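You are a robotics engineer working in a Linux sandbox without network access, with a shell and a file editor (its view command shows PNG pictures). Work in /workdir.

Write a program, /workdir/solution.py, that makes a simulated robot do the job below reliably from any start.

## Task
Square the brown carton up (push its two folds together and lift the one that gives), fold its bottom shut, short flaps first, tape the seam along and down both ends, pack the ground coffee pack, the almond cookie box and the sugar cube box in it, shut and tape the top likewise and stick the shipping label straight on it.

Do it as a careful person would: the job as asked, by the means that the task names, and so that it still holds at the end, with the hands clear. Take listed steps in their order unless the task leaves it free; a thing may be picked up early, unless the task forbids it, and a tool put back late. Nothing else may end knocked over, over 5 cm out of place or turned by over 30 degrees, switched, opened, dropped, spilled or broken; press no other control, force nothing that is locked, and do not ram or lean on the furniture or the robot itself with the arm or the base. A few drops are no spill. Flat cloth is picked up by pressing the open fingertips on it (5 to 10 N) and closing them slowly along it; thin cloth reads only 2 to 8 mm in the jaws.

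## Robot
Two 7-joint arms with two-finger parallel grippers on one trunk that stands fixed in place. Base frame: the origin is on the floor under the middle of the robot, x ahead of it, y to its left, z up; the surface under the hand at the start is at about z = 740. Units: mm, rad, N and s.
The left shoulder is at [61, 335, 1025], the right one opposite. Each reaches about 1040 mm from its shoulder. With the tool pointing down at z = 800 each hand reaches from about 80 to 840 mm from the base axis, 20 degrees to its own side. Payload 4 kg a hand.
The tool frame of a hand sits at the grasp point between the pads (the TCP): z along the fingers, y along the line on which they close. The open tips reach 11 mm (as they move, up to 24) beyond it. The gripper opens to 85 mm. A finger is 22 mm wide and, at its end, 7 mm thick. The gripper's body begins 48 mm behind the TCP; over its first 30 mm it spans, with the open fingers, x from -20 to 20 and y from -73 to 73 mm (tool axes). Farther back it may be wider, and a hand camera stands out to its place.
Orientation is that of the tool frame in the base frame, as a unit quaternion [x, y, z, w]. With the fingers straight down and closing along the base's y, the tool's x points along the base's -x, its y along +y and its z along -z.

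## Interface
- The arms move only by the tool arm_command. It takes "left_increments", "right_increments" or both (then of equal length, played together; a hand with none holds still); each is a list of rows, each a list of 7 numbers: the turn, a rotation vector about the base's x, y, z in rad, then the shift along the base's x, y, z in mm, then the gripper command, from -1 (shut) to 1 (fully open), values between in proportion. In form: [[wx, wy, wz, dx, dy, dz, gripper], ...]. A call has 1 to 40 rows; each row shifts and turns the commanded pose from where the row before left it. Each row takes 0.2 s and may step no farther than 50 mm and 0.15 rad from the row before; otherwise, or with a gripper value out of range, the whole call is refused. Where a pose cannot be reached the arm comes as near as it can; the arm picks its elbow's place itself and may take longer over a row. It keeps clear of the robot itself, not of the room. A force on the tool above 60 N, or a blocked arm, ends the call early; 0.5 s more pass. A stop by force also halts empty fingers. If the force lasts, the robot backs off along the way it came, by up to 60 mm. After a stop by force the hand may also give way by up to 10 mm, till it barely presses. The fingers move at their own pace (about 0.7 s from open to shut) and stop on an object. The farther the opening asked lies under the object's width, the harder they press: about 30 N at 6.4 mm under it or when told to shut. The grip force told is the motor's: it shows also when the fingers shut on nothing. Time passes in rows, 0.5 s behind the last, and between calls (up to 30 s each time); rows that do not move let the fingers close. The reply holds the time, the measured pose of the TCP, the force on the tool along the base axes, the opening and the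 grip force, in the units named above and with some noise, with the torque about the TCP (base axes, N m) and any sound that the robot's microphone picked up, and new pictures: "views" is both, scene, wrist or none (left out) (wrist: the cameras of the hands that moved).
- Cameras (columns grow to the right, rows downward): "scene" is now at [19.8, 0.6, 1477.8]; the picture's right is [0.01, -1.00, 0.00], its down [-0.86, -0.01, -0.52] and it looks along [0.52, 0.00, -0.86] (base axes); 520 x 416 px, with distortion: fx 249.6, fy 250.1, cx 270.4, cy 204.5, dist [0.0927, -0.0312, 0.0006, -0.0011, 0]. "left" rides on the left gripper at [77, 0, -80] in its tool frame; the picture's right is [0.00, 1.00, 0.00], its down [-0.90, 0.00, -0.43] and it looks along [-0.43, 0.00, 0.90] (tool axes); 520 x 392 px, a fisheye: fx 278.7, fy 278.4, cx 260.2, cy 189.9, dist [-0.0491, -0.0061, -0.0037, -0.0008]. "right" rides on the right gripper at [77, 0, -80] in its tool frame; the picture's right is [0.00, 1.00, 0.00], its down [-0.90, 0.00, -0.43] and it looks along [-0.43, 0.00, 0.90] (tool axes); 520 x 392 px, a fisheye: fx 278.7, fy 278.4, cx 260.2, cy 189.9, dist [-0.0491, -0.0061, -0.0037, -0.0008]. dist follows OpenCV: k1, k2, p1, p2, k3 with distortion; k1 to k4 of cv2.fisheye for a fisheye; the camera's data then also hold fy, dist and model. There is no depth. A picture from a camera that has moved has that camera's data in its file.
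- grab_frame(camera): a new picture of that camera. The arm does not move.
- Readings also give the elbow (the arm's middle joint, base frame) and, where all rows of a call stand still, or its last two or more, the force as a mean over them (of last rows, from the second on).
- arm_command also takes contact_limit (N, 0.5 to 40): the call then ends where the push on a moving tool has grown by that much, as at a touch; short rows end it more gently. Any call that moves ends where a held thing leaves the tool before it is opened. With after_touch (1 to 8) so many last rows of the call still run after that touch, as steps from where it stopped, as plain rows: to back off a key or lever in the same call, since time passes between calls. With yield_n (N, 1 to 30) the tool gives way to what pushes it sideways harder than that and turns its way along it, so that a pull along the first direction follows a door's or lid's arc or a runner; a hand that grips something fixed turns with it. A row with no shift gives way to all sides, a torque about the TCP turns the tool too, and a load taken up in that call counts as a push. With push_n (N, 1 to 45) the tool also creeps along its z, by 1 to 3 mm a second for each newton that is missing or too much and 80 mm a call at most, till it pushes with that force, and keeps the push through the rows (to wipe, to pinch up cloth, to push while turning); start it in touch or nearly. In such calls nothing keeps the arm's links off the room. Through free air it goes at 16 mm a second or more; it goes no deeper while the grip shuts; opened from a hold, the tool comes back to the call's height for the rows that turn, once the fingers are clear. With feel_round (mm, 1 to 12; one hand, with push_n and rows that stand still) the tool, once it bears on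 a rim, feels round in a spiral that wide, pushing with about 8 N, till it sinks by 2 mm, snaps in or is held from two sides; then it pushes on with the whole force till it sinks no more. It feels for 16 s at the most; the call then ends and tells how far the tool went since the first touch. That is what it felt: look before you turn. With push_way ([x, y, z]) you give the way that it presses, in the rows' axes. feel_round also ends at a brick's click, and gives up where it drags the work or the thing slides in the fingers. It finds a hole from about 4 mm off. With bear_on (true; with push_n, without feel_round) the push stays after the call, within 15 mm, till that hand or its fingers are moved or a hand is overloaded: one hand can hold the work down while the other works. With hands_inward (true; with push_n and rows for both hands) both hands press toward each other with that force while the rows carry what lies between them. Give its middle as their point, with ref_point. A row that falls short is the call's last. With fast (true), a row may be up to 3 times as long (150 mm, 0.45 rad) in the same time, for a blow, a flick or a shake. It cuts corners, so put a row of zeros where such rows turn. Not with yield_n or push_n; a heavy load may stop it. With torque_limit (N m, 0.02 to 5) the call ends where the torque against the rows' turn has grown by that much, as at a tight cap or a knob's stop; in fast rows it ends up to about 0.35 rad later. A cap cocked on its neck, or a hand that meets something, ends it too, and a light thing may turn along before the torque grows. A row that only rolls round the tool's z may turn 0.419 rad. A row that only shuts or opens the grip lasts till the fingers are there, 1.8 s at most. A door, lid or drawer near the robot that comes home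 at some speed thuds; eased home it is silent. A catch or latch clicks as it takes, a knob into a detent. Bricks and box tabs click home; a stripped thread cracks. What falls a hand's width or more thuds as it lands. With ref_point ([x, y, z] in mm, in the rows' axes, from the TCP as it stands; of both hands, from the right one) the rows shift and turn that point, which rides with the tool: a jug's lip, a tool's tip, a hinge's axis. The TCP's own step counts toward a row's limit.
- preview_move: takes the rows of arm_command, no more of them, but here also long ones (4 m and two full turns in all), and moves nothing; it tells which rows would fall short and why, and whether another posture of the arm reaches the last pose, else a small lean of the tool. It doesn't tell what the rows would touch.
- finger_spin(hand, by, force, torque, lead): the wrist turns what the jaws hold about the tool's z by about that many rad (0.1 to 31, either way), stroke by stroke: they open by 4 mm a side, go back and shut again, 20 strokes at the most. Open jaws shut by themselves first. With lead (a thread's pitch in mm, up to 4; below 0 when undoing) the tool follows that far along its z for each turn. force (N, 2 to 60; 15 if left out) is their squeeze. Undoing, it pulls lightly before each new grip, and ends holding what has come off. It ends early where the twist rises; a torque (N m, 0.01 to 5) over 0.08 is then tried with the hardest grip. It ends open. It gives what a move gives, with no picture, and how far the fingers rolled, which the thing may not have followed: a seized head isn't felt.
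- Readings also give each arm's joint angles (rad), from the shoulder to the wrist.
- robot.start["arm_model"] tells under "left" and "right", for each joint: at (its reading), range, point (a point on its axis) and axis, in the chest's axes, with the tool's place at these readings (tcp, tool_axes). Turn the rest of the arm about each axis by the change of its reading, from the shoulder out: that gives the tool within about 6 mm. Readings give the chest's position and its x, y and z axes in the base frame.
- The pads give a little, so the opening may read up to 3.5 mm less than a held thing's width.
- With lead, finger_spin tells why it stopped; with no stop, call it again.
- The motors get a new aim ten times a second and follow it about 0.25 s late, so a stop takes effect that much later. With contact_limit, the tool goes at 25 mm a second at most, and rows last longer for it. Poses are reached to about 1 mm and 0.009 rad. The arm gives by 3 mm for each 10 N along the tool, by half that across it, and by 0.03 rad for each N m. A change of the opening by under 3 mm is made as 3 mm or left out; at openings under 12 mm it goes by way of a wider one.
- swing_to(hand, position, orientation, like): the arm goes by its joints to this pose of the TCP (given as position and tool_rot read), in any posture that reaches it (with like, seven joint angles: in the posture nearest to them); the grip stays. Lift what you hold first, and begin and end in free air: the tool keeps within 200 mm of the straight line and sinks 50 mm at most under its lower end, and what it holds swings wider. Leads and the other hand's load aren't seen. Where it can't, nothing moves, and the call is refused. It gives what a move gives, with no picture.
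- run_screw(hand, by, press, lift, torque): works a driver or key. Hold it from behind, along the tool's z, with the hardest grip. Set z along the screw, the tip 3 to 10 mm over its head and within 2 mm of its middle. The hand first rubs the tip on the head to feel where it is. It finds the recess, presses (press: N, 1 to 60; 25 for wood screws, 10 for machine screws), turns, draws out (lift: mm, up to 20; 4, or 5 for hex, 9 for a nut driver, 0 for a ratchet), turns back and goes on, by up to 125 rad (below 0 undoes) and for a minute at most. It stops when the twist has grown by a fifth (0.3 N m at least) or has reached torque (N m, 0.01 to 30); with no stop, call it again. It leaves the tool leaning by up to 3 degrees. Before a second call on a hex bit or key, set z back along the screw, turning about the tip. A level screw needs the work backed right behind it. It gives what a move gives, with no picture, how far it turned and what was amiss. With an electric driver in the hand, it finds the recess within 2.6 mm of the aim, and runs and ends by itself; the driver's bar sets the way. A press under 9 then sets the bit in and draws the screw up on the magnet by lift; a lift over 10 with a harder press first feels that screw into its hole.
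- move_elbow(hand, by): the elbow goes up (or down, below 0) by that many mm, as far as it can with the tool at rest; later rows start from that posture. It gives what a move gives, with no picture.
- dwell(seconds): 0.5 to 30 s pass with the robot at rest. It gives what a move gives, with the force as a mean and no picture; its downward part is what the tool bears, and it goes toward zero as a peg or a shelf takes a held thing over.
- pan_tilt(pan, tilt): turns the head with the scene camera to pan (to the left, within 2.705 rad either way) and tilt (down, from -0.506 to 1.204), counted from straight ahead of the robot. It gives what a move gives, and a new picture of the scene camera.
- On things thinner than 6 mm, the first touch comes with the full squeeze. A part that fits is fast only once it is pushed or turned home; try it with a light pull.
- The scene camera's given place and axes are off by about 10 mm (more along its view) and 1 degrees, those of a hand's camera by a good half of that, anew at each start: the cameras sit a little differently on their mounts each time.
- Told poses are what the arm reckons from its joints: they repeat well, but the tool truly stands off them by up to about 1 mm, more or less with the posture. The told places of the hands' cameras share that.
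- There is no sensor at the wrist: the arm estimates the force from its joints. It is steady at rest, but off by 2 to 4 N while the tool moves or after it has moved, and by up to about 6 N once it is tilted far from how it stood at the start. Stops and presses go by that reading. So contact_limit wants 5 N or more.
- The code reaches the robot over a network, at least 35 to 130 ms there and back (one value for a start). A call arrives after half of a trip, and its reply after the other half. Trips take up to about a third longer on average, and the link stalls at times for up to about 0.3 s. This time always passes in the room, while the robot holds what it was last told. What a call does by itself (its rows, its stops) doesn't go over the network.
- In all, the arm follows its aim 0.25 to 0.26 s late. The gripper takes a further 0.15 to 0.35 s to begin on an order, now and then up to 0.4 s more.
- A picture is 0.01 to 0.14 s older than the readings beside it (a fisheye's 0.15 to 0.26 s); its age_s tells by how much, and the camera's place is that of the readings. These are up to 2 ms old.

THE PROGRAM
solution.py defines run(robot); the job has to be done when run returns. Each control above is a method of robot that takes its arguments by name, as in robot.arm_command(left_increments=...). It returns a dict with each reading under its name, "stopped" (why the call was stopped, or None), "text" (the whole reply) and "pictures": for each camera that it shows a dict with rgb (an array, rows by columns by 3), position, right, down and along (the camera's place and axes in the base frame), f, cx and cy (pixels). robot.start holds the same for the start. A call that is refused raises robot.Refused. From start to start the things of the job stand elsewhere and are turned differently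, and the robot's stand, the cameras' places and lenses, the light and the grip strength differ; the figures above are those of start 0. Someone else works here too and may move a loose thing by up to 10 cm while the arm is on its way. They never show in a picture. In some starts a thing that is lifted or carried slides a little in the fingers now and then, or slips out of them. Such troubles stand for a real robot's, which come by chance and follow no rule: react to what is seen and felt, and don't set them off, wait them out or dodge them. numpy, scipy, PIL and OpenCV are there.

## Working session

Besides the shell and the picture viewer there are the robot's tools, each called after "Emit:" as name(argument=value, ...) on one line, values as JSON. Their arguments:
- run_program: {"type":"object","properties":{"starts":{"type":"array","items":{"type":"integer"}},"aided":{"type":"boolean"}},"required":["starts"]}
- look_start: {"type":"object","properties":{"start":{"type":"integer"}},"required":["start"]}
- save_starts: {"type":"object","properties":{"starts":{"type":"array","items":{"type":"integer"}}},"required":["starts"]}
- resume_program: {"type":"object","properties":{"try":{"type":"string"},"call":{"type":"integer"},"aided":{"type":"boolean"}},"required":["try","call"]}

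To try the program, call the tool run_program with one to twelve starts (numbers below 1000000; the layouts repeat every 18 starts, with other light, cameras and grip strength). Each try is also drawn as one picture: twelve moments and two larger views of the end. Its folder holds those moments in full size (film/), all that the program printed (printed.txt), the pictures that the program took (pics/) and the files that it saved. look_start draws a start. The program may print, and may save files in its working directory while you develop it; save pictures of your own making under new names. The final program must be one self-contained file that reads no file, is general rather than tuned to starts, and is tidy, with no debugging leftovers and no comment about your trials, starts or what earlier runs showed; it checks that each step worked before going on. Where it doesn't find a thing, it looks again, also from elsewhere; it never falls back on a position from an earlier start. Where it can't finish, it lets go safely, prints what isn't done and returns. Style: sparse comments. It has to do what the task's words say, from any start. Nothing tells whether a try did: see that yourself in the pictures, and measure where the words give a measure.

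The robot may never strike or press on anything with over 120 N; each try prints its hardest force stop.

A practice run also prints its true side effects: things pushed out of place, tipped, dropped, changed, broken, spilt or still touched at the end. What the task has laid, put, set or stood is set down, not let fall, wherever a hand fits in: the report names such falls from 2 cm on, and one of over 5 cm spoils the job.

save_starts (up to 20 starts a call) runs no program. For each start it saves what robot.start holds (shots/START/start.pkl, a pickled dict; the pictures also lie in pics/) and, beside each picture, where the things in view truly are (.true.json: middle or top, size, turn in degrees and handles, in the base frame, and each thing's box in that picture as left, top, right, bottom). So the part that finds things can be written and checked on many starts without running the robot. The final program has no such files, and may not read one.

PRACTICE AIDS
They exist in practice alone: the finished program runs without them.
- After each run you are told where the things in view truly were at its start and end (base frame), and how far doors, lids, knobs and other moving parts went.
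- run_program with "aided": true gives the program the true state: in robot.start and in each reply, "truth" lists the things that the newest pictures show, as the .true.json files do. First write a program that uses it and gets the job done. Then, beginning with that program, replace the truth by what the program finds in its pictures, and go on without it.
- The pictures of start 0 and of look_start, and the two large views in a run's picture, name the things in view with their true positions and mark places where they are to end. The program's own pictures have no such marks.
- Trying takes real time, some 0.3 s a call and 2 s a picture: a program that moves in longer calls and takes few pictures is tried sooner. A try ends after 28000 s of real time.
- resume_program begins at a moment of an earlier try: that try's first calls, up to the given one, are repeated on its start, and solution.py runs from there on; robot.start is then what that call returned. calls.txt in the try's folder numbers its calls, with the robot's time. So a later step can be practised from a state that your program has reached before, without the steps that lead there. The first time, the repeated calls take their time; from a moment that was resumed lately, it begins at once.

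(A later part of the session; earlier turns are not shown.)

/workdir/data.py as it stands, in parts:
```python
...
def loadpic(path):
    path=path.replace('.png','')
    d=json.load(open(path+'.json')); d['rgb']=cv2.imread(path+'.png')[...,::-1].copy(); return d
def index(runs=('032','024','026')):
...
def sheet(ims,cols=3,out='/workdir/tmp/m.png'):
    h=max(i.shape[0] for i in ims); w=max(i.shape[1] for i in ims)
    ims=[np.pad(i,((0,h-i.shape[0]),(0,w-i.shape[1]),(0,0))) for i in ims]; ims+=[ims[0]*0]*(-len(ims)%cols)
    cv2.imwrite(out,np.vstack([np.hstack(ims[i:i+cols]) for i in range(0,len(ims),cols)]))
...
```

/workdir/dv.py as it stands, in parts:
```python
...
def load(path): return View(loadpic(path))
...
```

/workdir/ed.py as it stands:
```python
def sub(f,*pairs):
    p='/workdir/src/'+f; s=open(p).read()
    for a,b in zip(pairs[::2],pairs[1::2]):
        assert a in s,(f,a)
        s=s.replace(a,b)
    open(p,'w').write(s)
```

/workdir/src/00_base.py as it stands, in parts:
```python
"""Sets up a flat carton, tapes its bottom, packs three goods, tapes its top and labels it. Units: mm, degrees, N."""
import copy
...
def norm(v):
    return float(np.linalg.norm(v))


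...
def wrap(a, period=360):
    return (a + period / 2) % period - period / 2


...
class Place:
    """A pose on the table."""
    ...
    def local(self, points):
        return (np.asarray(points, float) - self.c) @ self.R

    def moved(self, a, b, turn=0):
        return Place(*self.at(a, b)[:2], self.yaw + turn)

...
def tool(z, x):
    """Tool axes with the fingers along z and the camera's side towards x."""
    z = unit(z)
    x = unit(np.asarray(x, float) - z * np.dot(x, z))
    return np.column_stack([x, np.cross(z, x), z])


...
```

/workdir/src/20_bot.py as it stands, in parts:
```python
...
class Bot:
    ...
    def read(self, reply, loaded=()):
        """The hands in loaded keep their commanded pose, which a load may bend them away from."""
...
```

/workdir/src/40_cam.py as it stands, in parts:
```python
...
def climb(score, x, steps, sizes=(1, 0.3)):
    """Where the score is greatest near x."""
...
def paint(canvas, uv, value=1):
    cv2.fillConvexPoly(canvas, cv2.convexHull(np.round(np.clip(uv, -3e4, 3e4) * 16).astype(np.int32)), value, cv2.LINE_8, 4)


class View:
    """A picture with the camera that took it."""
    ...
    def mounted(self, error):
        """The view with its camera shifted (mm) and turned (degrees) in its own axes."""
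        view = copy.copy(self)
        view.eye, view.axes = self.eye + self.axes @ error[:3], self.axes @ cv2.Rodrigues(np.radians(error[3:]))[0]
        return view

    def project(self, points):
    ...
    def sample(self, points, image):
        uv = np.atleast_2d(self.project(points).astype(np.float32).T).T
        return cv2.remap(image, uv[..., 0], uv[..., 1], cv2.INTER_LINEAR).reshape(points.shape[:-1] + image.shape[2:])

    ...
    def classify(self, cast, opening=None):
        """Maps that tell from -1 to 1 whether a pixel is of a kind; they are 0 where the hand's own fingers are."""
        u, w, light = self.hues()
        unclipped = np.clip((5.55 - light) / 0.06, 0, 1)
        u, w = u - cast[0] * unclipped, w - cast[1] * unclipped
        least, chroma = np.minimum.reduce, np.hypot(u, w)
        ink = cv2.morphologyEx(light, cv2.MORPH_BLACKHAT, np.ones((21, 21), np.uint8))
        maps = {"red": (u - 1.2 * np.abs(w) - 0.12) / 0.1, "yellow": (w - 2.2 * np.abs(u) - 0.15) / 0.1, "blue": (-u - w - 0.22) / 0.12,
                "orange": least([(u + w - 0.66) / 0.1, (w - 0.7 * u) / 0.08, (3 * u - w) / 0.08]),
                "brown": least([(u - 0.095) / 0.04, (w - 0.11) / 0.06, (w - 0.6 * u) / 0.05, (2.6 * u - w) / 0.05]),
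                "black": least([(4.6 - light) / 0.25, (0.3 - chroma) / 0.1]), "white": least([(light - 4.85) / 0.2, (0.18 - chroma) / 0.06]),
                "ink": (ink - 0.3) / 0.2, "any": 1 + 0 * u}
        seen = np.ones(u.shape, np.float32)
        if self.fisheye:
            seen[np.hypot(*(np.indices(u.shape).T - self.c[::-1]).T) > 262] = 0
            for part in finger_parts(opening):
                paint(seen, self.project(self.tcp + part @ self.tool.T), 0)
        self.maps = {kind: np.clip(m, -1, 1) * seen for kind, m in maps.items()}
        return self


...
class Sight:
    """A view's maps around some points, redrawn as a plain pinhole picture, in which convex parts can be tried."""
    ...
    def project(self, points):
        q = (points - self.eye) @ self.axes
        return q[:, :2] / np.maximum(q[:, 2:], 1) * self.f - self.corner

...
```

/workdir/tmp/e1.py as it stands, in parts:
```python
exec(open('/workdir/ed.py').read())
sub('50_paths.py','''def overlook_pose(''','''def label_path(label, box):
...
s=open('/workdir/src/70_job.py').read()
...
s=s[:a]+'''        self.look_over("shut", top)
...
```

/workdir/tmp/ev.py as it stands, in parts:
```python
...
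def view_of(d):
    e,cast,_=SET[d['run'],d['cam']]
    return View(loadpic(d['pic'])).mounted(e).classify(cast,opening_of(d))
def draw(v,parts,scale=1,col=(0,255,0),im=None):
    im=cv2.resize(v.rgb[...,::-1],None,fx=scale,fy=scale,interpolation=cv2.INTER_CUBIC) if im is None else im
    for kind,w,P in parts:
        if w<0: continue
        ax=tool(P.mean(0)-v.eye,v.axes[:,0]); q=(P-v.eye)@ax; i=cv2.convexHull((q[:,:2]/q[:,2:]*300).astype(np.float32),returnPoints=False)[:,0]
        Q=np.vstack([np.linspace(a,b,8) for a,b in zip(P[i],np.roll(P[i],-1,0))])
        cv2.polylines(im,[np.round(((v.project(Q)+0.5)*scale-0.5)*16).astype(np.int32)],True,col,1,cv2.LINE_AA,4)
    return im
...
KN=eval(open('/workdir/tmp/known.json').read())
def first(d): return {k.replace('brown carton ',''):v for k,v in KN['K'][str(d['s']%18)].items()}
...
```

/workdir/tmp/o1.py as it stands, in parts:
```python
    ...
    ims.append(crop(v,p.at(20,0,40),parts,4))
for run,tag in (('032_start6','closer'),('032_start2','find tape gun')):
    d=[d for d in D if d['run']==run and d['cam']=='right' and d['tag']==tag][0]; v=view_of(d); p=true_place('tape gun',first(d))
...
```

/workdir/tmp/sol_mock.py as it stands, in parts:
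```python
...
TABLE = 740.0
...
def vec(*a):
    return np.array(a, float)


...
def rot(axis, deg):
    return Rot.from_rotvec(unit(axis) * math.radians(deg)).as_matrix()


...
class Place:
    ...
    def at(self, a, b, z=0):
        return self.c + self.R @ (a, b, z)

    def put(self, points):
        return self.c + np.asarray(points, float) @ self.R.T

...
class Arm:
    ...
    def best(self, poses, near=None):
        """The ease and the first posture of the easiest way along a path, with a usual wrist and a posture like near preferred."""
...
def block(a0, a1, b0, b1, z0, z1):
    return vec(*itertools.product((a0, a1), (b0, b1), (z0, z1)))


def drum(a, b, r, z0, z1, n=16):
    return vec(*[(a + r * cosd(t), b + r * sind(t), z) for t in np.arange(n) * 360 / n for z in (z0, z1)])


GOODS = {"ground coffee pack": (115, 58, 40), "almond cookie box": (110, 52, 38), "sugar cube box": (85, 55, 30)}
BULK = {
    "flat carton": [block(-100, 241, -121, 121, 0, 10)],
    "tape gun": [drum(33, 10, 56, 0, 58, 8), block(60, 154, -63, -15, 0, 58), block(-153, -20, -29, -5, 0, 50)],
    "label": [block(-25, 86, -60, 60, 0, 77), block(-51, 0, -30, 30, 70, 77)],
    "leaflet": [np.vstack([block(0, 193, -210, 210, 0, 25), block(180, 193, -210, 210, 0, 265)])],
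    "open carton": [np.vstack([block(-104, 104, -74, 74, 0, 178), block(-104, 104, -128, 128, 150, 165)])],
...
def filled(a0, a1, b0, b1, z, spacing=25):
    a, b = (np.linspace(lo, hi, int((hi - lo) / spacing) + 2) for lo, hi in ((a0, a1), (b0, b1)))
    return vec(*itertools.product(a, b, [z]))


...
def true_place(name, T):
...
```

View /workdir/tmp/m.png

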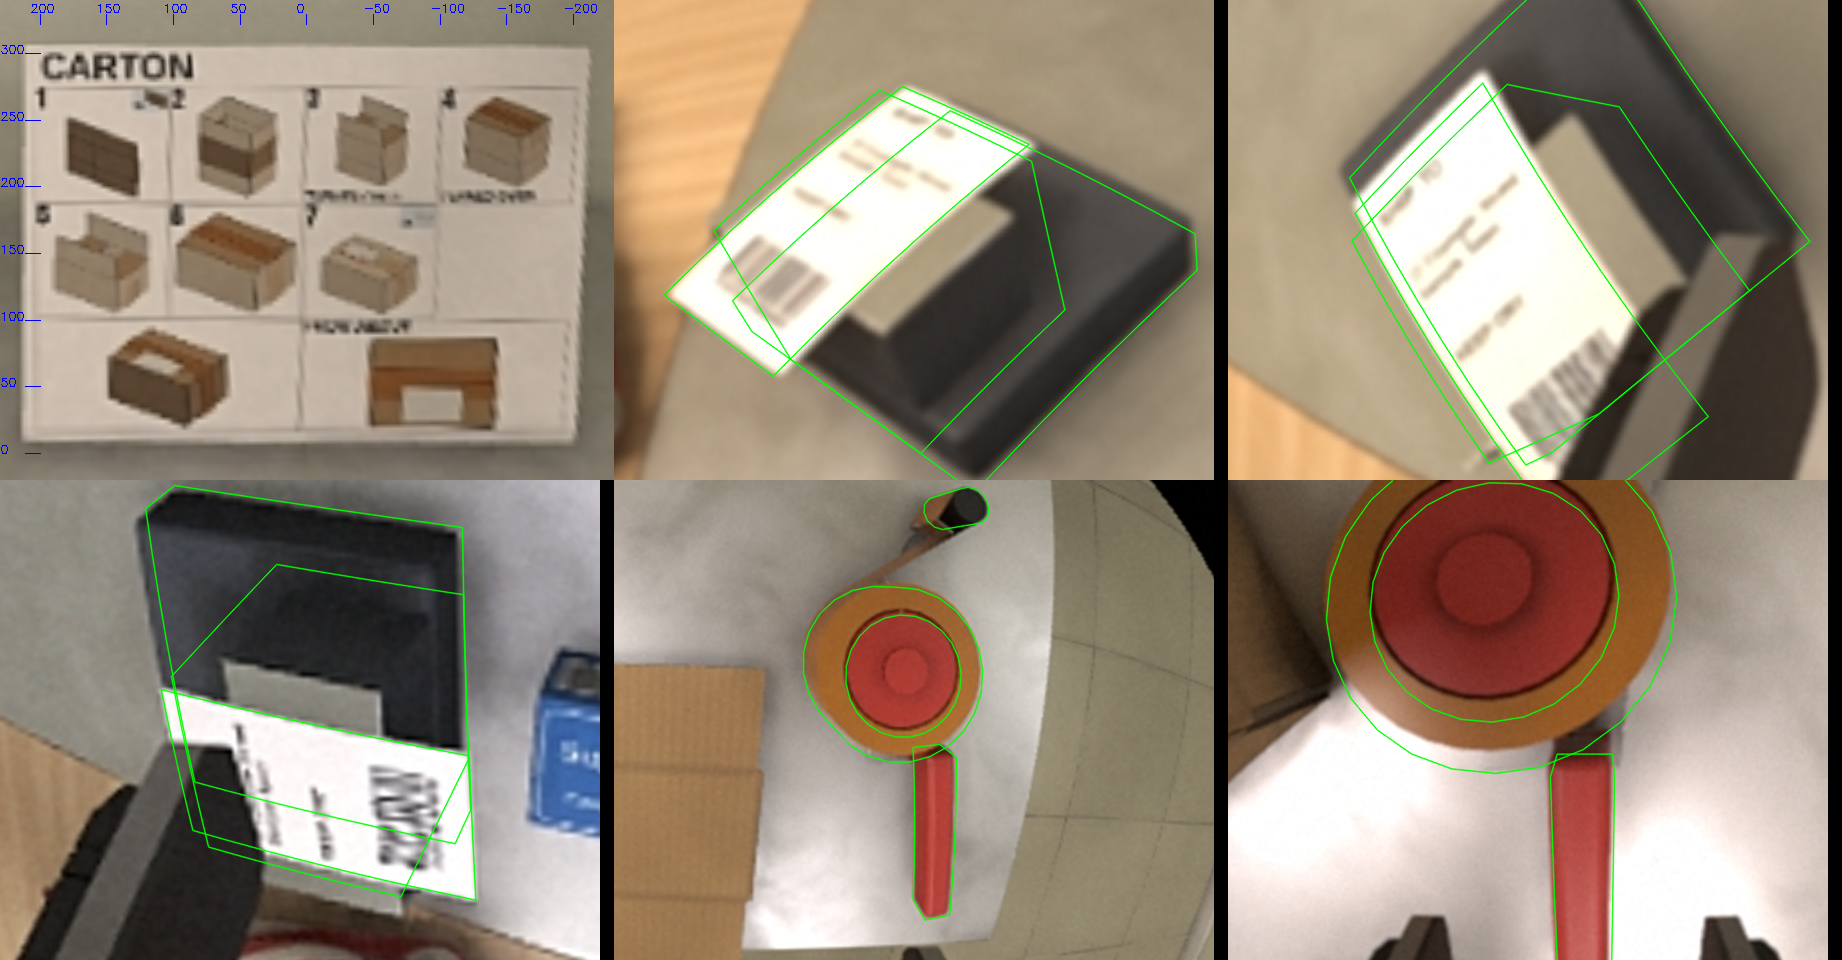

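```bash
cd /workdir; cat > src/42_looks.py <<'E'


def halo(kind, size, z, middle=0, width=20):
    return kind, -0.5, block(middle - size[0] / 2 - width, middle + size[0] / 2 + width, -size[1] / 2 - width, size[1] / 2 + width, z, z)


def on_leaflet(weight, up, across, height, width):
    return "ink", weight, vec(*[(0.45 * t, b, 0.89 * t) for t in (up - height / 2, up + height / 2) for b in (across - width / 2, across + width / 2)])


COLOUR = dict(zip(GOODS, ("red", "yellow", "blue")))
LOOKS = {
    "flat carton": [halo("brown", (341, 241), 5, 70.5), ("brown", 1, block(-99, 240, -120.5, 120.5, 2, 10)),
                    *(("ink", 6, block(37, 42, 52 * s, 120 * s, 11, 11)) for s in (1, -1))],
    "tape gun": [("red", 1, block(-152, -26, -27.5, -6.5, 14, 44)), ("orange", 1, drum(36, 10, 54, 5, 53, 24)), ("red", 1, drum(36, 10, 37, 54, 54, 24))],
    "label": [halo("black", (110, 120), 15, 30), ("black", 1, block(-25, 85, -60, 60, 0, 18)), ("black", 1, block(-15, 39, -45, 45, 0, 72)),
              ("any", 0, block(-15, 39, -45, 45, 75, 75)), ("white", 1, block(-50, 50, -29, 29, 75, 75))],
    "leaflet": [*(on_leaflet(-0.5, up, 0, 85, 410) for up in (47, 132, 217)), *(on_leaflet(1, 217, b, 55, 48) for b in (150, 50, -50, -150)),
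                *(on_leaflet(1, 132, b, 50, 66) for b in (150, 50, -50)), *(on_leaflet(1, 47, b, 55, 85) for b in (100, -100))],
    **{name: [halo(COLOUR[name], GOODS[name], GOODS[name][2] / 2), (COLOUR[name], 1, BULK[name][0])] for name in GOODS},
}


def placed(parts, place):
    return [(kind, weight, place.put(points)) for kind, weight, points in parts]


def match(views, shape, start, steps, margin=30):
    """Refines the numbers in start till the parts shape(numbers) suit the views; gives them, the agreement (up to 1) and the area in view."""
    start, steps = np.asarray(start, float), np.asarray(steps, float)
    around = (np.vstack([points for _, _, points in shape(start)])[:, None] + margin * block(-1, 1, -1, 1, 0, 0)).reshape(-1, 3)

    def score(x):
        parts = shape(x)
        return np.sum([sight.score(parts) for sight in sights], 0) * coarse**2
    x = start
    for coarse in (3, 1):
        sights = [Sight(view, around, coarse) for view in views]
        x = climb(lambda x: score(x)[0] - 4 * (((x - start) / steps)**2).sum(), x, steps * coarse / 3)
    total, area = score(x)
    return x, total / max(area, 1), area


def candidates(view, parts, centre, reach, yaws):
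    """The few places around centre at which the parts, as seen from above, suit a view best."""
    grid = centre * (1, 1, 0) + Z * TABLE + np.moveaxis(np.mgrid[-reach - 250:reach + 251:5, -reach - 250:reach + 251:5, :1], 0, -1)[:, :, 0]
    plans = [view.sample(grid + Z * (points[:, 2].mean() + points[:, 2].max()) / 2, view.maps[kind]) * weight for kind, weight, points in parts]
    half, found = int(max(np.hypot(*points[:, :2].T).max() for _, _, points in parts) / 5) + 1, []
    for yaw in yaws:
        stencil = np.zeros((2 * half + 1,) * 2, np.uint8)
        for k, (_, _, points) in enumerate(parts):
            paint(stencil, (points @ rot(Z, yaw).T)[:, 1::-1] / 5 + half, k + 1)
        score = sum(cv2.filter2D(plan, -1, np.float32(stencil == k + 1), borderType=cv2.BORDER_CONSTANT) for k, plan in enumerate(plans))[50:-50, 50:-50]
        i, j = np.unravel_index(score.argmax(), score.shape)
        found.append((-score[i, j], Place(*grid[50 + i, 50 + j, :2], yaw)))
    out = []
    for _, place in sorted(found, key=lambda f: f[0]):
        if all(norm(place.c - p.c) > 40 or abs(wrap(place.yaw - p.yaw)) > 35 for p in out):
            out.append(place)
    return out[:3]


def locate(views, name, guesses):
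    """The best fit of a thing near any of the guesses: its place, the agreement and the area in view."""
    fits = [match(views, lambda x: placed(LOOKS[name], Place(*x)), (*g.c[:2], g.yaw), (8, 8, 4)) for g in guesses]
    x, agreement, area = max(fits, key=lambda f: f[1] * f[2])
    return Place(*x), agreement, area
E
cat > tmp/s1.py <<'E'
exec(open('/workdir/tmp/ev.py').read())
import time
rows={}
for d in [d for d in D if d['tag']=='survey']:
    v=view_of(d); t=time.time()
    for n in LOOKS:
        c=candidates(v,LOOKS[n],vec(900,-200,0) if n=='leaflet' else vec(550,-150,0),350 if n=='leaflet' else 550,range(-60,61,8) if n=='leaflet' else range(0,180 if n in GOODS else 360,10))
        p,q,a=locate([v],n,c); T=true_place(n,first(d))
        e=np.r_[(p.c-T.c)[:2],wrap(p.yaw-T.yaw,180 if n in GOODS else 360),q,a]; rows.setdefault(n,[]).append(e)
        if norm(e[:2])>45 or abs(e[2])>8: print(d['run'],n,e)
print(time.time()-t)
for n,r in rows.items(): r=np.array(r); print(n,'med',np.median(r,0),'sd',r.std(0)[:3],'minq %.2f'%r[:,3].min())
E
python3 tmp/s1.py
```

```text
Traceback (most recent call last):
  File "/workdir/tmp/s1.py", line 9, in <module>
    e=np.r_[(p.c-T.c)[:2],wrap(p.yaw-T.yaw,180 if n in GOODS else 360),q,a]; rows.setdefault(n,[]).append(e)
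                 ^^^
AttributeError: 'NoneType' object has no attribute 'c'
```

```bash
cd /workdir; sed -i "s/T=true_place(n,first(d))/T=true_place(n,first(d)) or true_place(n,d['truth'])\n        if T is None: continue/" tmp/s1.py; python3 tmp/s1.py
```

```text
024_start14 label [-604.06 -481.14    2.15    0.5  1149.  ]
024_start17 label [-591.1  -407.62   -2.15    0.51 1347.5 ]
024_start9 label [  38.24   31.14 -177.92    0.45  778.5 ]
026_start14 label [-604.06 -481.14    2.15    0.5  1149.  ]
026_start9 label [  38.24   31.14 -177.92    0.45  778.5 ]
032_start0 sugar cube box [ 15.21   0.66  14.31   0.8  681.  ]
032_start10 label [ 69.35  10.61 -87.22   0.49 805.  ]
032_start10 leaflet [  62.69  -14.94   -0.99    0.48 2858.  ]
032_start12 tape gun [ -38.05   33.92   -1.27    0.54 1038.  ]
032_start12 label [-637.31 -290.8    -1.47    0.53 1816.  ]
032_start12 leaflet [ -42.85   25.25    1.4     0.52 3970.  ]
032_start12 almond cookie box [-26.54  11.47  10.45   0.6  964.5 ]
032_start13 label [-572.32 -515.78   37.65    0.5  1093.5 ]
032_start15 label [-617.02 -472.58  -13.29    0.5  1228.5 ]
032_start15 sugar cube box [ 20.04   5.11  -8.23   0.81 338.  ]
032_start2 label [-492.89 -582.03   -7.03    0.45 1412.47]
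032_start3 label [-570.71 -485.05  121.16    0.55 1937.  ]
032_start5 label [ 28.98  13.8  -93.75   0.45 922.  ]
032_start6 label [ 45.65   9.39 -84.35   0.56 939.  ]
032_start6 sugar cube box [ 15.96   8.28  15.27   0.8  339.  ]
032_start8 label [-638.87 -349.85   -0.5     0.5  1790.5 ]
033_start13 label [-572.32 -515.78   37.65    0.5  1093.5 ]
033_start16 label [-559.41 -402.27   -1.23    0.42 1623.  ]
033_start4 label [-337.76 -530.76   98.65    0.39 1220.5 ]
033_start7 label [-471.67 -428.42   29.39    0.48 1289.  ]
5.336694955825806
flat carton med [  -0.81    1.1    -0.      0.84 5317.5 ] sd [13.21 10.45  0.64] minq 0.73
tape gun med [  1.18   1.65  -0.81   0.73 776.5 ] sd [15.45 14.62  0.96] minq 0.54
label med [-482.28 -376.06   -0.8     0.5  1147.25] sd [296.24 237.97  70.92] minq 0.39
leaflet med [  14.35    5.62   -0.88    0.53 2952.  ] sd [21.28 11.45  1.38] minq 0.44
ground coffee pack med [  4.53   1.57   0.48   0.91 821.  ] sd [12.68 10.01  1.68] minq 0.89
almond cookie box med [  5.96   2.13   3.32   0.73 728.25] sd [14.58 10.4   3.12] minq 0.60
sugar cube box med [  8.93   1.35   2.36   0.87 538.75] sd [15.11 10.78  5.7 ] minq 0.80
```

```bash
cd /workdir; cat > tmp/o2.py <<'E'
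exec(open('/workdir/tmp/ev.py').read())
ims=[]
def crop(v,P,parts,kinds,sc=5,r=(130,110)):
    im=draw(v,parts,sc); c=(v.project(P)*sc).astype(int); c=np.clip(c,r,np.array(im.shape[1::-1])-r); sl=np.s_[c[1]-r[1]:c[1]+r[1],c[0]-r[0]:c[0]+r[0]]
    m=np.dstack([(v.maps[k]+1)*127 for k in kinds]).astype(np.uint8)
    return np.vstack([im[sl],cv2.resize(m,None,fx=sc,fy=sc,interpolation=cv2.INTER_NEAREST)[sl]])
for run,n in (('032_start10','label'),('032_start5','label'),('032_start6','label'),('024_start9','label'),('032_start0','label'),('032_start13','label'),('032_start0','sugar cube box'),('032_start6','sugar cube box'),('032_start15','sugar cube box'),('032_start12','almond cookie box'),('032_start5','almond cookie box'),('032_start12','tape gun')):
    d=[d for d in D if d['run']==run and d['tag']=='survey'][0]; v=view_of(d); T=true_place(n,first(d))
    p,q,a=locate([v],n,[T])
    ims.append(crop(v,p.at(10,0,30),[] if n=='label' else placed(LOOKS[n],p),('black','white','ink') if n=='label' else ('blue','yellow','red'),5 if n!='tape gun' else 3))
sheet(ims,6)
E
python3 tmp/o2.py
```

```text
Traceback (most recent call last):
  File "/workdir/tmp/o2.py", line 9, in <module>
    p,q,a=locate([v],n,[T])
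          ~~~~~~^^^^^^^^^^^
  File "<string>", line 785, in locate
AttributeError: 'NoneType' object has no attribute 'c'
```

View /workdir/tmp/m.png

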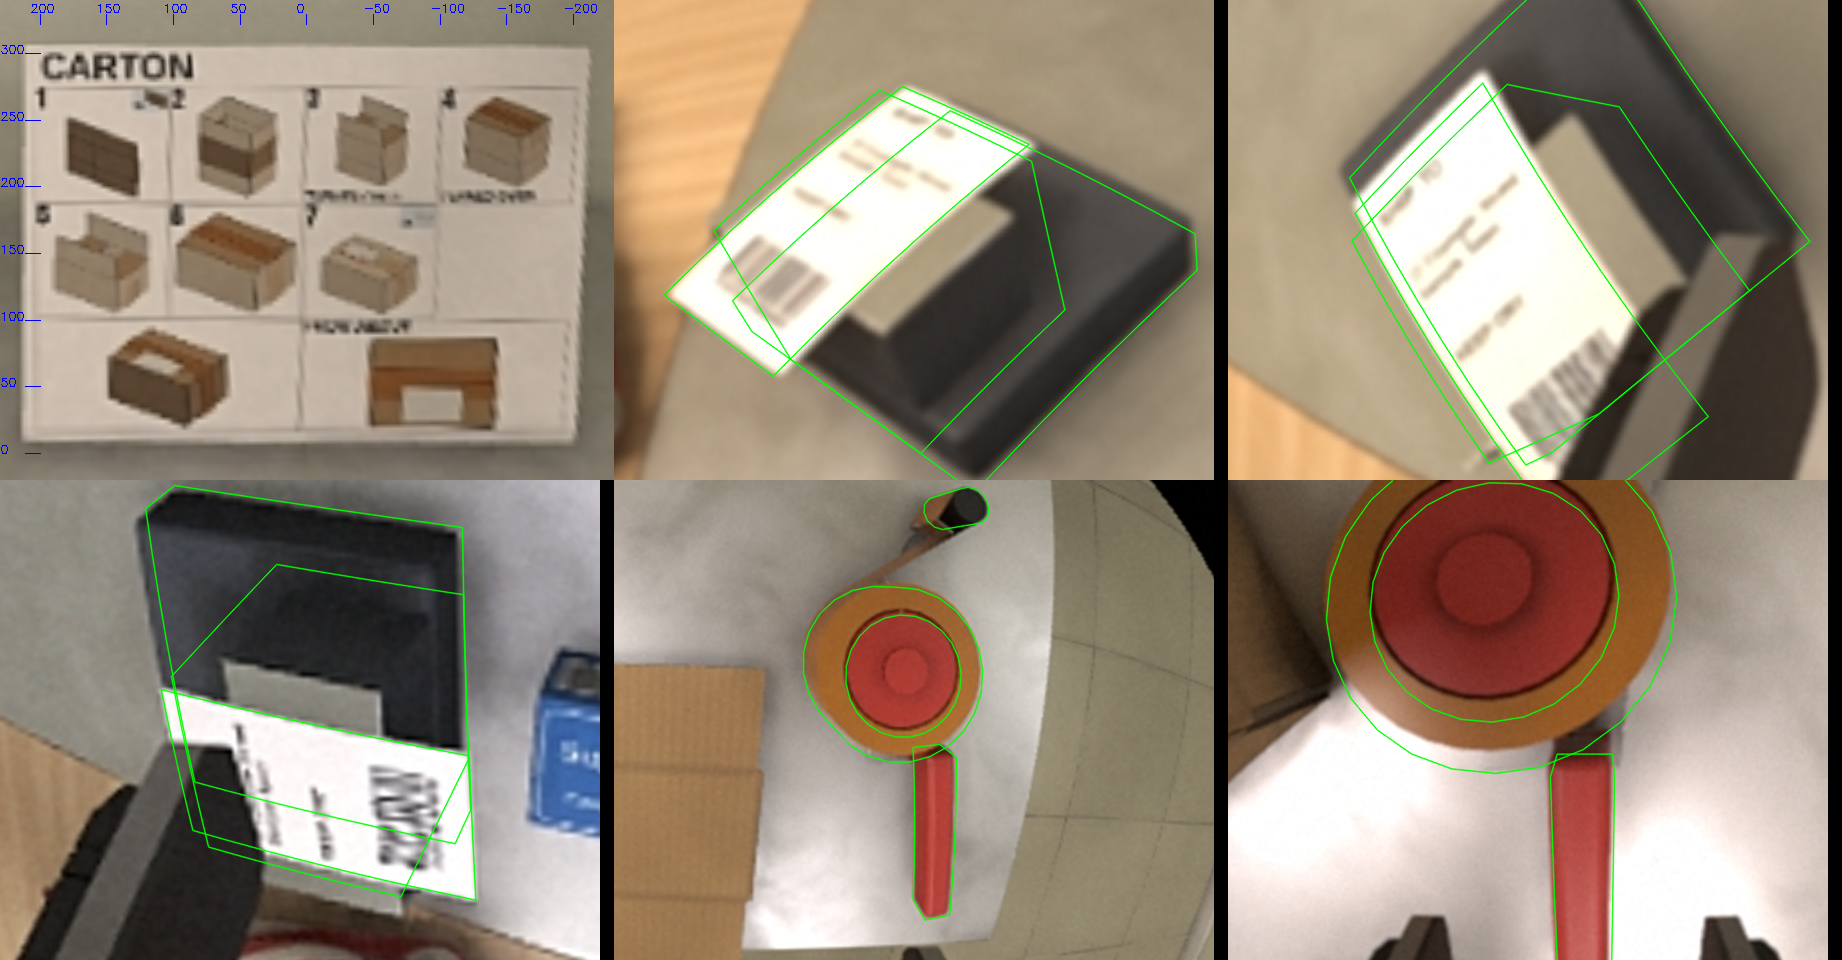

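```bash
cd /workdir; cat >> tmp/ev.py <<'E'
for d in D:
    if d['tag'] in ('survey','cal','closer','calibrate'):
        for k,v in d['truth'].items(): KN['K'][str(d['s']%18)].setdefault(k,v)
E
rm tmp/m.png; python3 tmp/o2.py && echo OK
```

```text
OK
```

View /workdir/tmp/m.png

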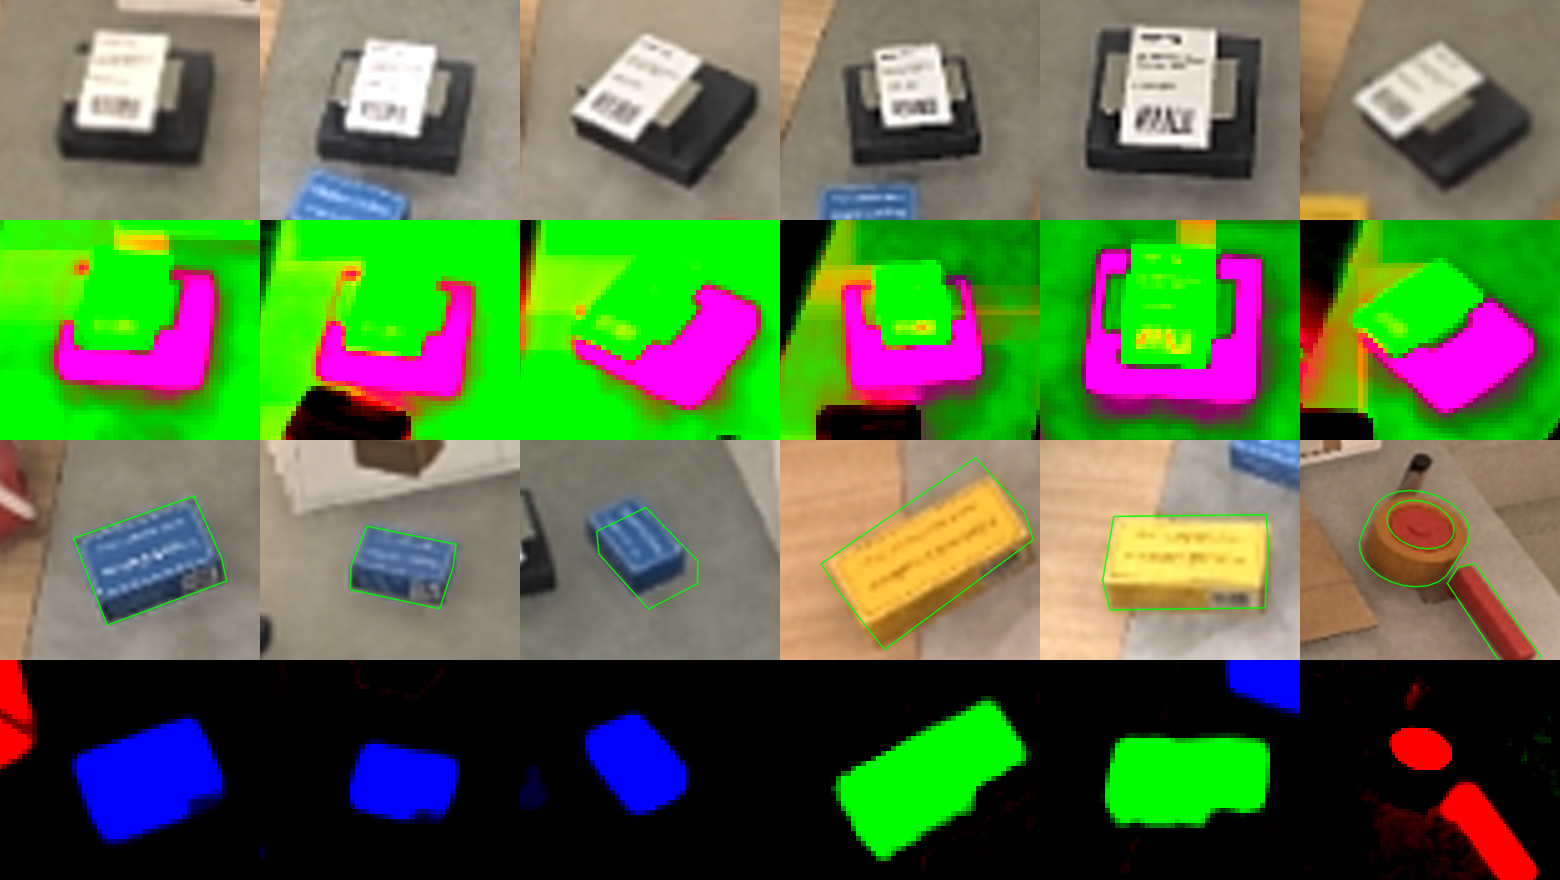

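```bash
cd /workdir; python3 - <<'E'
exec(open('/workdir/ed.py').read())
sub('42_looks.py','''**{name: [halo(COLOUR[name], GOODS[name], GOODS[name][2] / 2), (COLOUR[name], 1, BULK[name][0])] for name in GOODS},''',
'''**{name: [halo(COLOUR[name], size, size[2] / 2), (COLOUR[name], 0.4, BULK[name][0]), (COLOUR[name], 1, BULK[name][0][1::2])] for name, size in GOODS.items()},''',
'return kind, -0.5, block','return kind, -0.25, block',
'score(x)[0] - 4 * (((x - start) / steps)**2).sum()','score(x)[0] - stiff * (((x - start) / steps)**2).sum()',
'''        sights = [Sight(view, around, coarse) for view in views]
''','''        sights = [Sight(view, around, coarse) for view in views]
        stiff = 3e-4 * score(start)[1]
''')
sub('40_cam.py','(light - 4.85) / 0.2','(light - 5.1) / 0.2')
E
sed -i "s/vec(550,-150,0),350 if n=='leaflet' else 550,range(-60,61,8) if n=='leaflet'/vec(720,-150,0),350 if n=='leaflet' else 520,range(-72,73,8) if n in('leaflet','label')/" tmp/s1.py; python3 tmp/s1.py
cat > tmp/s2.py <<'E'
exec(open('/workdir/tmp/ev.py').read())
rows={}; rng=np.random.default_rng(0); OUT=[]
names=sys.argv[1].split(',')
for d in D:
    if d['cam']=='scene' or d['run'][:3]=='026' or not d['tag'].startswith(('closer','find','cal')) or d['tag']=='calibrate': continue
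    v=None
    for n in LOOKS:
        if not any(k in n for k in names) or d['tag'].startswith('find') and d['tag']!='find '+n: continue
        T=true_place(n,d['truth'])
        if T is None: continue
        v=v or view_of(d); P=np.vstack([p for k,w,p in placed(LOOKS[n],T) if w>0]); mid=P.mean(0)
        if not d['tag'].startswith('find') and (v.sample(P*0.9+mid*0.1,v.maps['any']).mean()<0.85 or norm(mid-v.eye)>450): continue
        p,q,a=locate([v],n,[T.moved(*rng.normal(size=2)*8,rng.normal()*3)])
        e=np.r_[T.local(p.c)[:2],wrap(p.yaw-T.yaw),q,(p.c-T.c)@v.tool[:,:2],norm(mid-v.eye)]; rows.setdefault((n,d['tag'][:4]=='find'),[]).append(e); OUT.append((d,n,p,T,e))
        if norm(e[:2])>6 or abs(e[2])>3.5: print(d['run'],d['tag'],d['cam'],n,e)
for n,r in sorted(rows.items()): r=np.array(r); print(n,len(r),'med',np.median(r,0),'sd',1.48*np.median(np.abs(r-np.median(r,0)),0)[:3],'minq %.2f'%r[:,3].min())
pickle.dump([(d,n,(*p.c[:2],p.yaw),(*T.c[:2],T.yaw),e) for d,n,p,T,e in OUT],open('tmp/fits_%s.pkl'%names[0],'wb'))
E
python3 tmp/s2.py box,pack > tmp/k1 & python3 tmp/s2.py flat,gun,label > tmp/k2; wait; cat tmp/k1 tmp/k2 | tail -70
```

```text
032_start0 label [-323.4   104.11  -88.05    0.43 1858.25]
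032_start10 leaflet [  59.61  -17.93   -1.07    0.47 2869.  ]
032_start12 flat carton [ 346.55  621.23 -113.55    0.73 3076.75]
032_start12 tape gun [ -36.56   34.51   -1.7     0.54 1047.  ]
032_start12 leaflet [ -44.27   26.19    0.75    0.51 4007.  ]
032_start5 sugar cube box [ -3.68  -7.72  18.56   0.85 380.6 ]
032_start8 flat carton [-166.65  421.96  171.03    0.77 6523.5 ]
4.163905382156372
flat carton med [   2.11    2.85   -0.06    0.84 5004.  ] sd [ 83.94 155.92  44.72] minq 0.73
tape gun med [  0.73   1.37  -0.59   0.73 778.5 ] sd [15.47 14.58  1.25] minq 0.54
label med [  3.61   2.39   0.12   0.77 695.25] sd [70.25 23.79 18.48] minq 0.43
leaflet med [  13.5     4.27   -1.17    0.53 2963.  ] sd [22.09 12.15  1.  ] minq 0.44
ground coffee pack med [  3.81   1.15   0.23   0.93 660.33] sd [13.24  9.93  1.72] minq 0.92
almond cookie box med [  1.87   1.     0.85   0.8  561.77] sd [13.35  9.88  2.59] minq 0.67
sugar cube box med [  7.62   0.93   0.49   0.89 413.52] sd [14.9  10.67  5.37] minq 0.85
024_start17 closer left almond cookie box [-19.35  -2.91   1.15   0.08 -19.51  -1.45 364.51]
024_start9 closer left sugar cube box [ -1.14  -0.18   4.36   0.27   0.45   1.07 359.91]
032_start0 closer left ground coffee pack [ 12.84   2.78   1.     0.75  12.55  -3.9  384.94]
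032_start1 closer left sugar cube box [ -5.46   9.1    2.85   0.87  10.6    0.58 408.15]
032_start1 closer left ground coffee pack [ 10.49   1.52   0.66   0.88  10.52  -1.32 408.41]
032_start1 closer left almond cookie box [  7.87   1.03   1.9    0.8    7.92   0.51 392.3 ]
032_start1 closer left sugar cube box [ -4.12   4.84   0.52   0.96   6.31  -0.69 371.81]
032_start10 closer left sugar cube box [  2.78   7.85   0.92   0.85   8.02   2.22 396.21]
032_start10 closer left ground coffee pack [  6.08  -4.3    0.17   0.91   6.94   2.7  359.05]
032_start5 closer left almond cookie box [ -0.47  -6.06  -0.06   0.77   6.08   0.17 412.78]
032_start6 closer left ground coffee pack [ -6.65  -1.49   0.03   0.95   6.44  -0.55 443.81]
032_start8 closer left almond cookie box [  2.99   5.86   0.12   0.84  -0.68  -6.55 430.65]
033_start0 cal right ground coffee pack [  0.95  -0.21  -3.77   0.65   0.1    0.97 334.73]
033_start1 cal left ground coffee pack [  8.73   0.76   1.96   0.94   8.74  -0.61 439.82]
033_start1 cal left sugar cube box [ -4.35   7.52  -0.27   0.88   8.67   0.59 362.16]
033_start1 cal left sugar cube box [ -7.77  -1.18   0.21   0.95   7.71   1.42 333.63]
033_start1 cal left sugar cube box [  4.04   4.45   0.03   0.96   4.93  -0.15 335.21]
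033_start1 cal left almond cookie box [  7.51   1.29   6.37   0.44   6.93  -1.42 429.81]
033_start1 cal left sugar cube box [ -2.06   7.14   0.44   0.95   6.42   0.53 417.84]
033_start1 cal right ground coffee pack [  6.18   2.38   1.39   0.95   6.22  -2.28 433.89]
033_start1 cal right sugar cube box [ -5.22   4.3    2.88   0.89   6.48  -1.92 356.22]
033_start1 cal right almond cookie box [ -5.25   3.44  -1.59   0.83   2.54  -5.3  395.72]
033_start13 cal right ground coffee pack [ -6.19  -3.61   0.02   0.94   6.92  -1.86 386.56]
033_start13 cal right almond cookie box [  2.62   6.48   1.08   0.78   6.81   1.59 373.1 ]
033_start13 cal right almond cookie box [ 29.72   3.47  -2.95   0.41  29.89  -0.13 442.08]
033_start13 cal right sugar cube box [ -8.99   1.62   6.82   0.78   7.2   -5.47 437.7 ]
033_start13 cal right sugar cube box [  4.53  -5.64   0.47   0.89   5.3   -2.91 406.44]
033_start13 cal right ground coffee pack [ -3.6   -5.36  -0.71   0.91   4.41  -2.65 443.  ]
033_start16 cal left ground coffee pack [  9.25   1.59   0.23   0.91   9.19  -1.9  389.05]
033_start16 cal left almond cookie box [  1.89  -6.41  -1.66   0.86   6.57  -1.26 364.33]
033_start16 cal left ground coffee pack [  6.23   1.47  -0.55   0.89   5.58  -2.79 442.58]
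033_start16 cal right ground coffee pack [  6.3    1.52   0.48   0.92   6.24  -1.74 386.19]
033_start16 cal right almond cookie box [ -7.74  -1.16   1.83   0.55   6.93   3.09 376.9 ]
033_start4 cal left ground coffee pack [ -4.78  -8.17   6.2    0.64   8.37   4.27 356.28]
033_start4 cal right sugar cube box [ -1.45   3.3    4.71   0.87   1.7    3.07 449.3 ]
033_start7 cal left almond cookie box [  5.47   3.12   4.11   0.4    4.19  -4.66 356.62]
033_start7 cal left ground coffee pack [  5.02   4.29   0.27   0.93   3.88  -5.26 428.11]
033_start7 cal left almond cookie box [  5.76  -3.03   4.7    0.16   2.37  -5.72 439.33]
033_start7 cal right sugar cube box [ -4.94  -1.57   3.91   0.86   5.14   0.69 374.07]
('almond cookie box', False) 33 med [  0.08   1.03   0.77   0.8    3.45  -1.15 376.9 ] sd [3.75 3.57 1.38] minq 0.08
('almond cookie box', True) 13 med [  0.76   0.61  -0.08   0.73   1.78  -0.61 198.36] sd [1.61 1.18 0.5 ] minq 0.55
('ground coffee pack', False) 49 med [  2.99  -0.43  -0.17   0.93   3.49  -1.17 383.84] sd [2.95 2.62 0.67] minq 0.37
('ground coffee pack', True) 15 med [  2.07  -0.37  -0.04   0.93   2.08   0.36 197.9 ] sd [0.76 1.06 0.47] minq 0.74
('sugar cube box', False) 64 med [ -0.54  -0.09   0.2    0.91   2.45  -0.18 356.4 ] sd [3.13 2.64 0.98] minq 0.27
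('sugar cube box', True) 30 med [ -1.81  -0.19  -0.04   0.89   2.19  -0.24 198.58] sd [1.66 0.78 0.48] minq 0.67
024_start17 find label left label [  3.53   7.5    2.81   0.9    5.67   0.01 194.2 ]
024_start9 closer right flat carton [ -5.02   4.05  -0.76   0.95   4.49  -4.63 404.46]
032_start1 closer right tape gun [  6.61  -2.54   6.66   0.74   6.83   1.84 402.22]
032_start12 closer right flat carton [  0.44   6.03   0.12   0.92   6.04   0.34 412.02]
032_start12 find label left label [  0.05   6.02  -3.95   0.91   1.94  -1.38 204.97]
032_start13 closer right flat carton [ -4.46   5.03  -0.44   0.94   6.56  -1.46 408.26]
032_start13 find label left label [  0.33   4.75  -3.57   0.89   1.81  -1.04 192.86]
032_start15 find label left label [ -0.96   4.73  -4.39   0.89   0.55  -1.18 213.34]
032_start3 closer right tape gun [  6.01  -0.75   0.39   0.79   6.02   0.65 361.11]
032_start6 find label left label [ -0.16   5.74  -3.61   0.89   1.63  -1.35 205.61]
033_start1 cal left flat carton [  9.19   3.16  -0.18   0.93   7.27   2.09 442.82]
033_start1 cal left label [  6.89  -2.03   0.19   0.86   6.39  -0.21 402.04]
033_start1 cal right flat carton [  6.46   4.55  -0.78   0.94   6.03  -0.57 433.28]
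033_start1 cal right label [  6.39   3.34  -1.13   0.8    5.52  -2.06 393.1 ]
033_start13 cal right label [  3.97   5.57   0.47   0.89   5.02  -1.94 373.7 ]
('flat carton', False) 16 med [ -0.13   3.21  -0.15   0.93   3.94  -0.11 407.21] sd [3.9  2.35 0.39] minq 0.91
('flat carton', True) 1 med [ -0.91   1.96   0.2    0.95   1.93  -0.95 247.23] sd [0. 0. 0.] minq 0.95
('label', False) 68 med [  1.38   0.68  -0.09   0.8    1.67  -0.51 331.72] sd [1.53 2.18 0.51] minq 0.61
('label', True) 7 med [  0.33   4.75  -3.57   0.89   1.94  -1.04 205.61] sd [1.92 1.45 1.22] minq 0.88
('tape gun', False) 14 med [  1.98   0.58  -0.32   0.78   1.51  -0.83 364.56] sd [1.78 1.99 0.65] minq 0.69
('tape gun', True) 40 med [  2.38  -0.01  -0.31   0.84   2.38   0.01 181.67] sd [0.72 0.52 0.33] minq 0.76
```

```bash
cd /workdir; cat > tmp/b1.py <<'E'
exec(open('/workdir/tmp/ev.py').read())
from scipy.optimize import least_squares
F=pickle.load(open('tmp/fits_box.pkl','rb'))+pickle.load(open('tmp/fits_flat.pkl','rb'))
obs=[]
for d,n,p,T,e in F:
    if d['tag']=='find label' or e[3]<0.7 or n=='tape gun': continue
    v=View(loadpic(d['pic'])).mounted(SET[d['run'],d['cam']][0]); z={'label':50,'flat carton':8}.get(n) or GOODS[n][2]*0.75
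    a=70*(n=='flat carton'); P=Place(*p).at(a,0,z); Q=Place(*T).at(a,0,z)
    obs.append(((d['s'],d['cam']),v,(P-v.eye)@v.axes,Q,d['tag']))
keys=sorted(set(o[0] for o in obs)); TIP=(vec(0,0,8)-LENS)@LENS_AXES
def res(x,tilt=1):
    out=[]
    for k,v,r,Q,_ in obs:
        t=np.radians([*x[3+2*keys.index(k):][:2],0])*tilt; Rm=cv2.Rodrigues(t)[0]
        eye=v.eye+v.axes@(x[:3]+TIP-Rm@TIP); dr=v.axes@Rm@r
        out.append((eye+dr*(Q[2]-eye[2])/dr[2]-Q)[:2])
    return np.r_[np.ravel(out),x[3:]/0.55]
r=least_squares(res,np.zeros(3+2*len(keys)),loss='soft_l1'); print(r.x[:3],r.x[3:].reshape(-1,2).std(0),r.x[3:].reshape(-1,2).mean(0))
for tilt in (1,0):
    e=np.linalg.norm(res(r.x,tilt)[:2*len(obs)].reshape(-1,2),axis=1); f=np.array([o[4][:4]=='find' for o in obs])
    print('tilt',tilt,'far',np.percentile(e[~f],(50,90,99)),'near',np.percentile(e[f],(50,90,99)))
print('in tool axes',LENS_AXES@r.x[:3])
E
python3 tmp/b1.py
```

```text
[ 0.12  1.82 -1.38] [0.44 0.33] [-0.23  0.14]
tilt 1 far [1.   2.4  3.89] near [0.63 1.42 2.11]
tilt 0 far [2.29 5.6  8.54] near [0.95 1.87 2.4 ]
in tool axes [-1.05  0.12 -2.03]
```

```bash
cd /workdir; cat > tmp/o3.py <<'E'
exec(open('/workdir/tmp/ev.py').read())
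ims=[]
def crop(v,P,parts,kinds,sc=3,r=(130,130)):
    im=draw(v,parts,sc); c=(v.project(P)*sc).astype(int); c=np.clip(c,r,np.array(im.shape[1::-1])-r); sl=np.s_[c[1]-r[1]:c[1]+r[1],c[0]-r[0]:c[0]+r[0]]
    m=np.dstack([(v.maps[k]+1)*127 for k in kinds]).astype(np.uint8)
    return np.vstack([im[sl],cv2.resize(m,None,fx=sc,fy=sc,interpolation=cv2.INTER_NEAREST)[sl]])
F=sorted(pickle.load(open('tmp/fits_box.pkl','rb')),key=lambda f:f[4][3])[:6]
for d,n,p,T,e in F:
    v=view_of(d); ims.append(crop(v,Place(*p).at(0,0,30),placed(LOOKS[n],Place(*p))[2:],('blue','yellow','red'),2))
    P=Place(*T).put(filled(-35,35,-15,15,GOODS[n][2],8)); print(d['run'],n,np.median(v.sample(P,v.rgb),0),SET[d['run'],d['cam']][1])
sheet(ims,6)
E
rm tmp/m.png; python3 tmp/o3.py && echo OK
```

```text
024_start17 almond cookie box [225.5 181.  100.5] (np.float64(0.053086984902620316), np.float64(0.04590822383761406))
032_start13 almond cookie box [255.  227.5 145. ] (np.float64(0.07322411239147186), np.float64(0.09797710180282593))
033_start7 almond cookie box [231.  189.  107.5] (np.float64(0.061531584709882736), np.float64(0.139982670545578))
032_start10 almond cookie box [252.5 212.  116. ] (np.float64(0.0575975626707077), np.float64(0.0816752165555954))
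024_start9 sugar cube box [194.  197.  219.5] (np.float64(0.05065730959177017), np.float64(0.07768504321575165))
033_start16 sugar cube box [210.5 201.  209.5] (np.float64(0.09956108033657074), np.float64(0.14007924497127533))
OK
```

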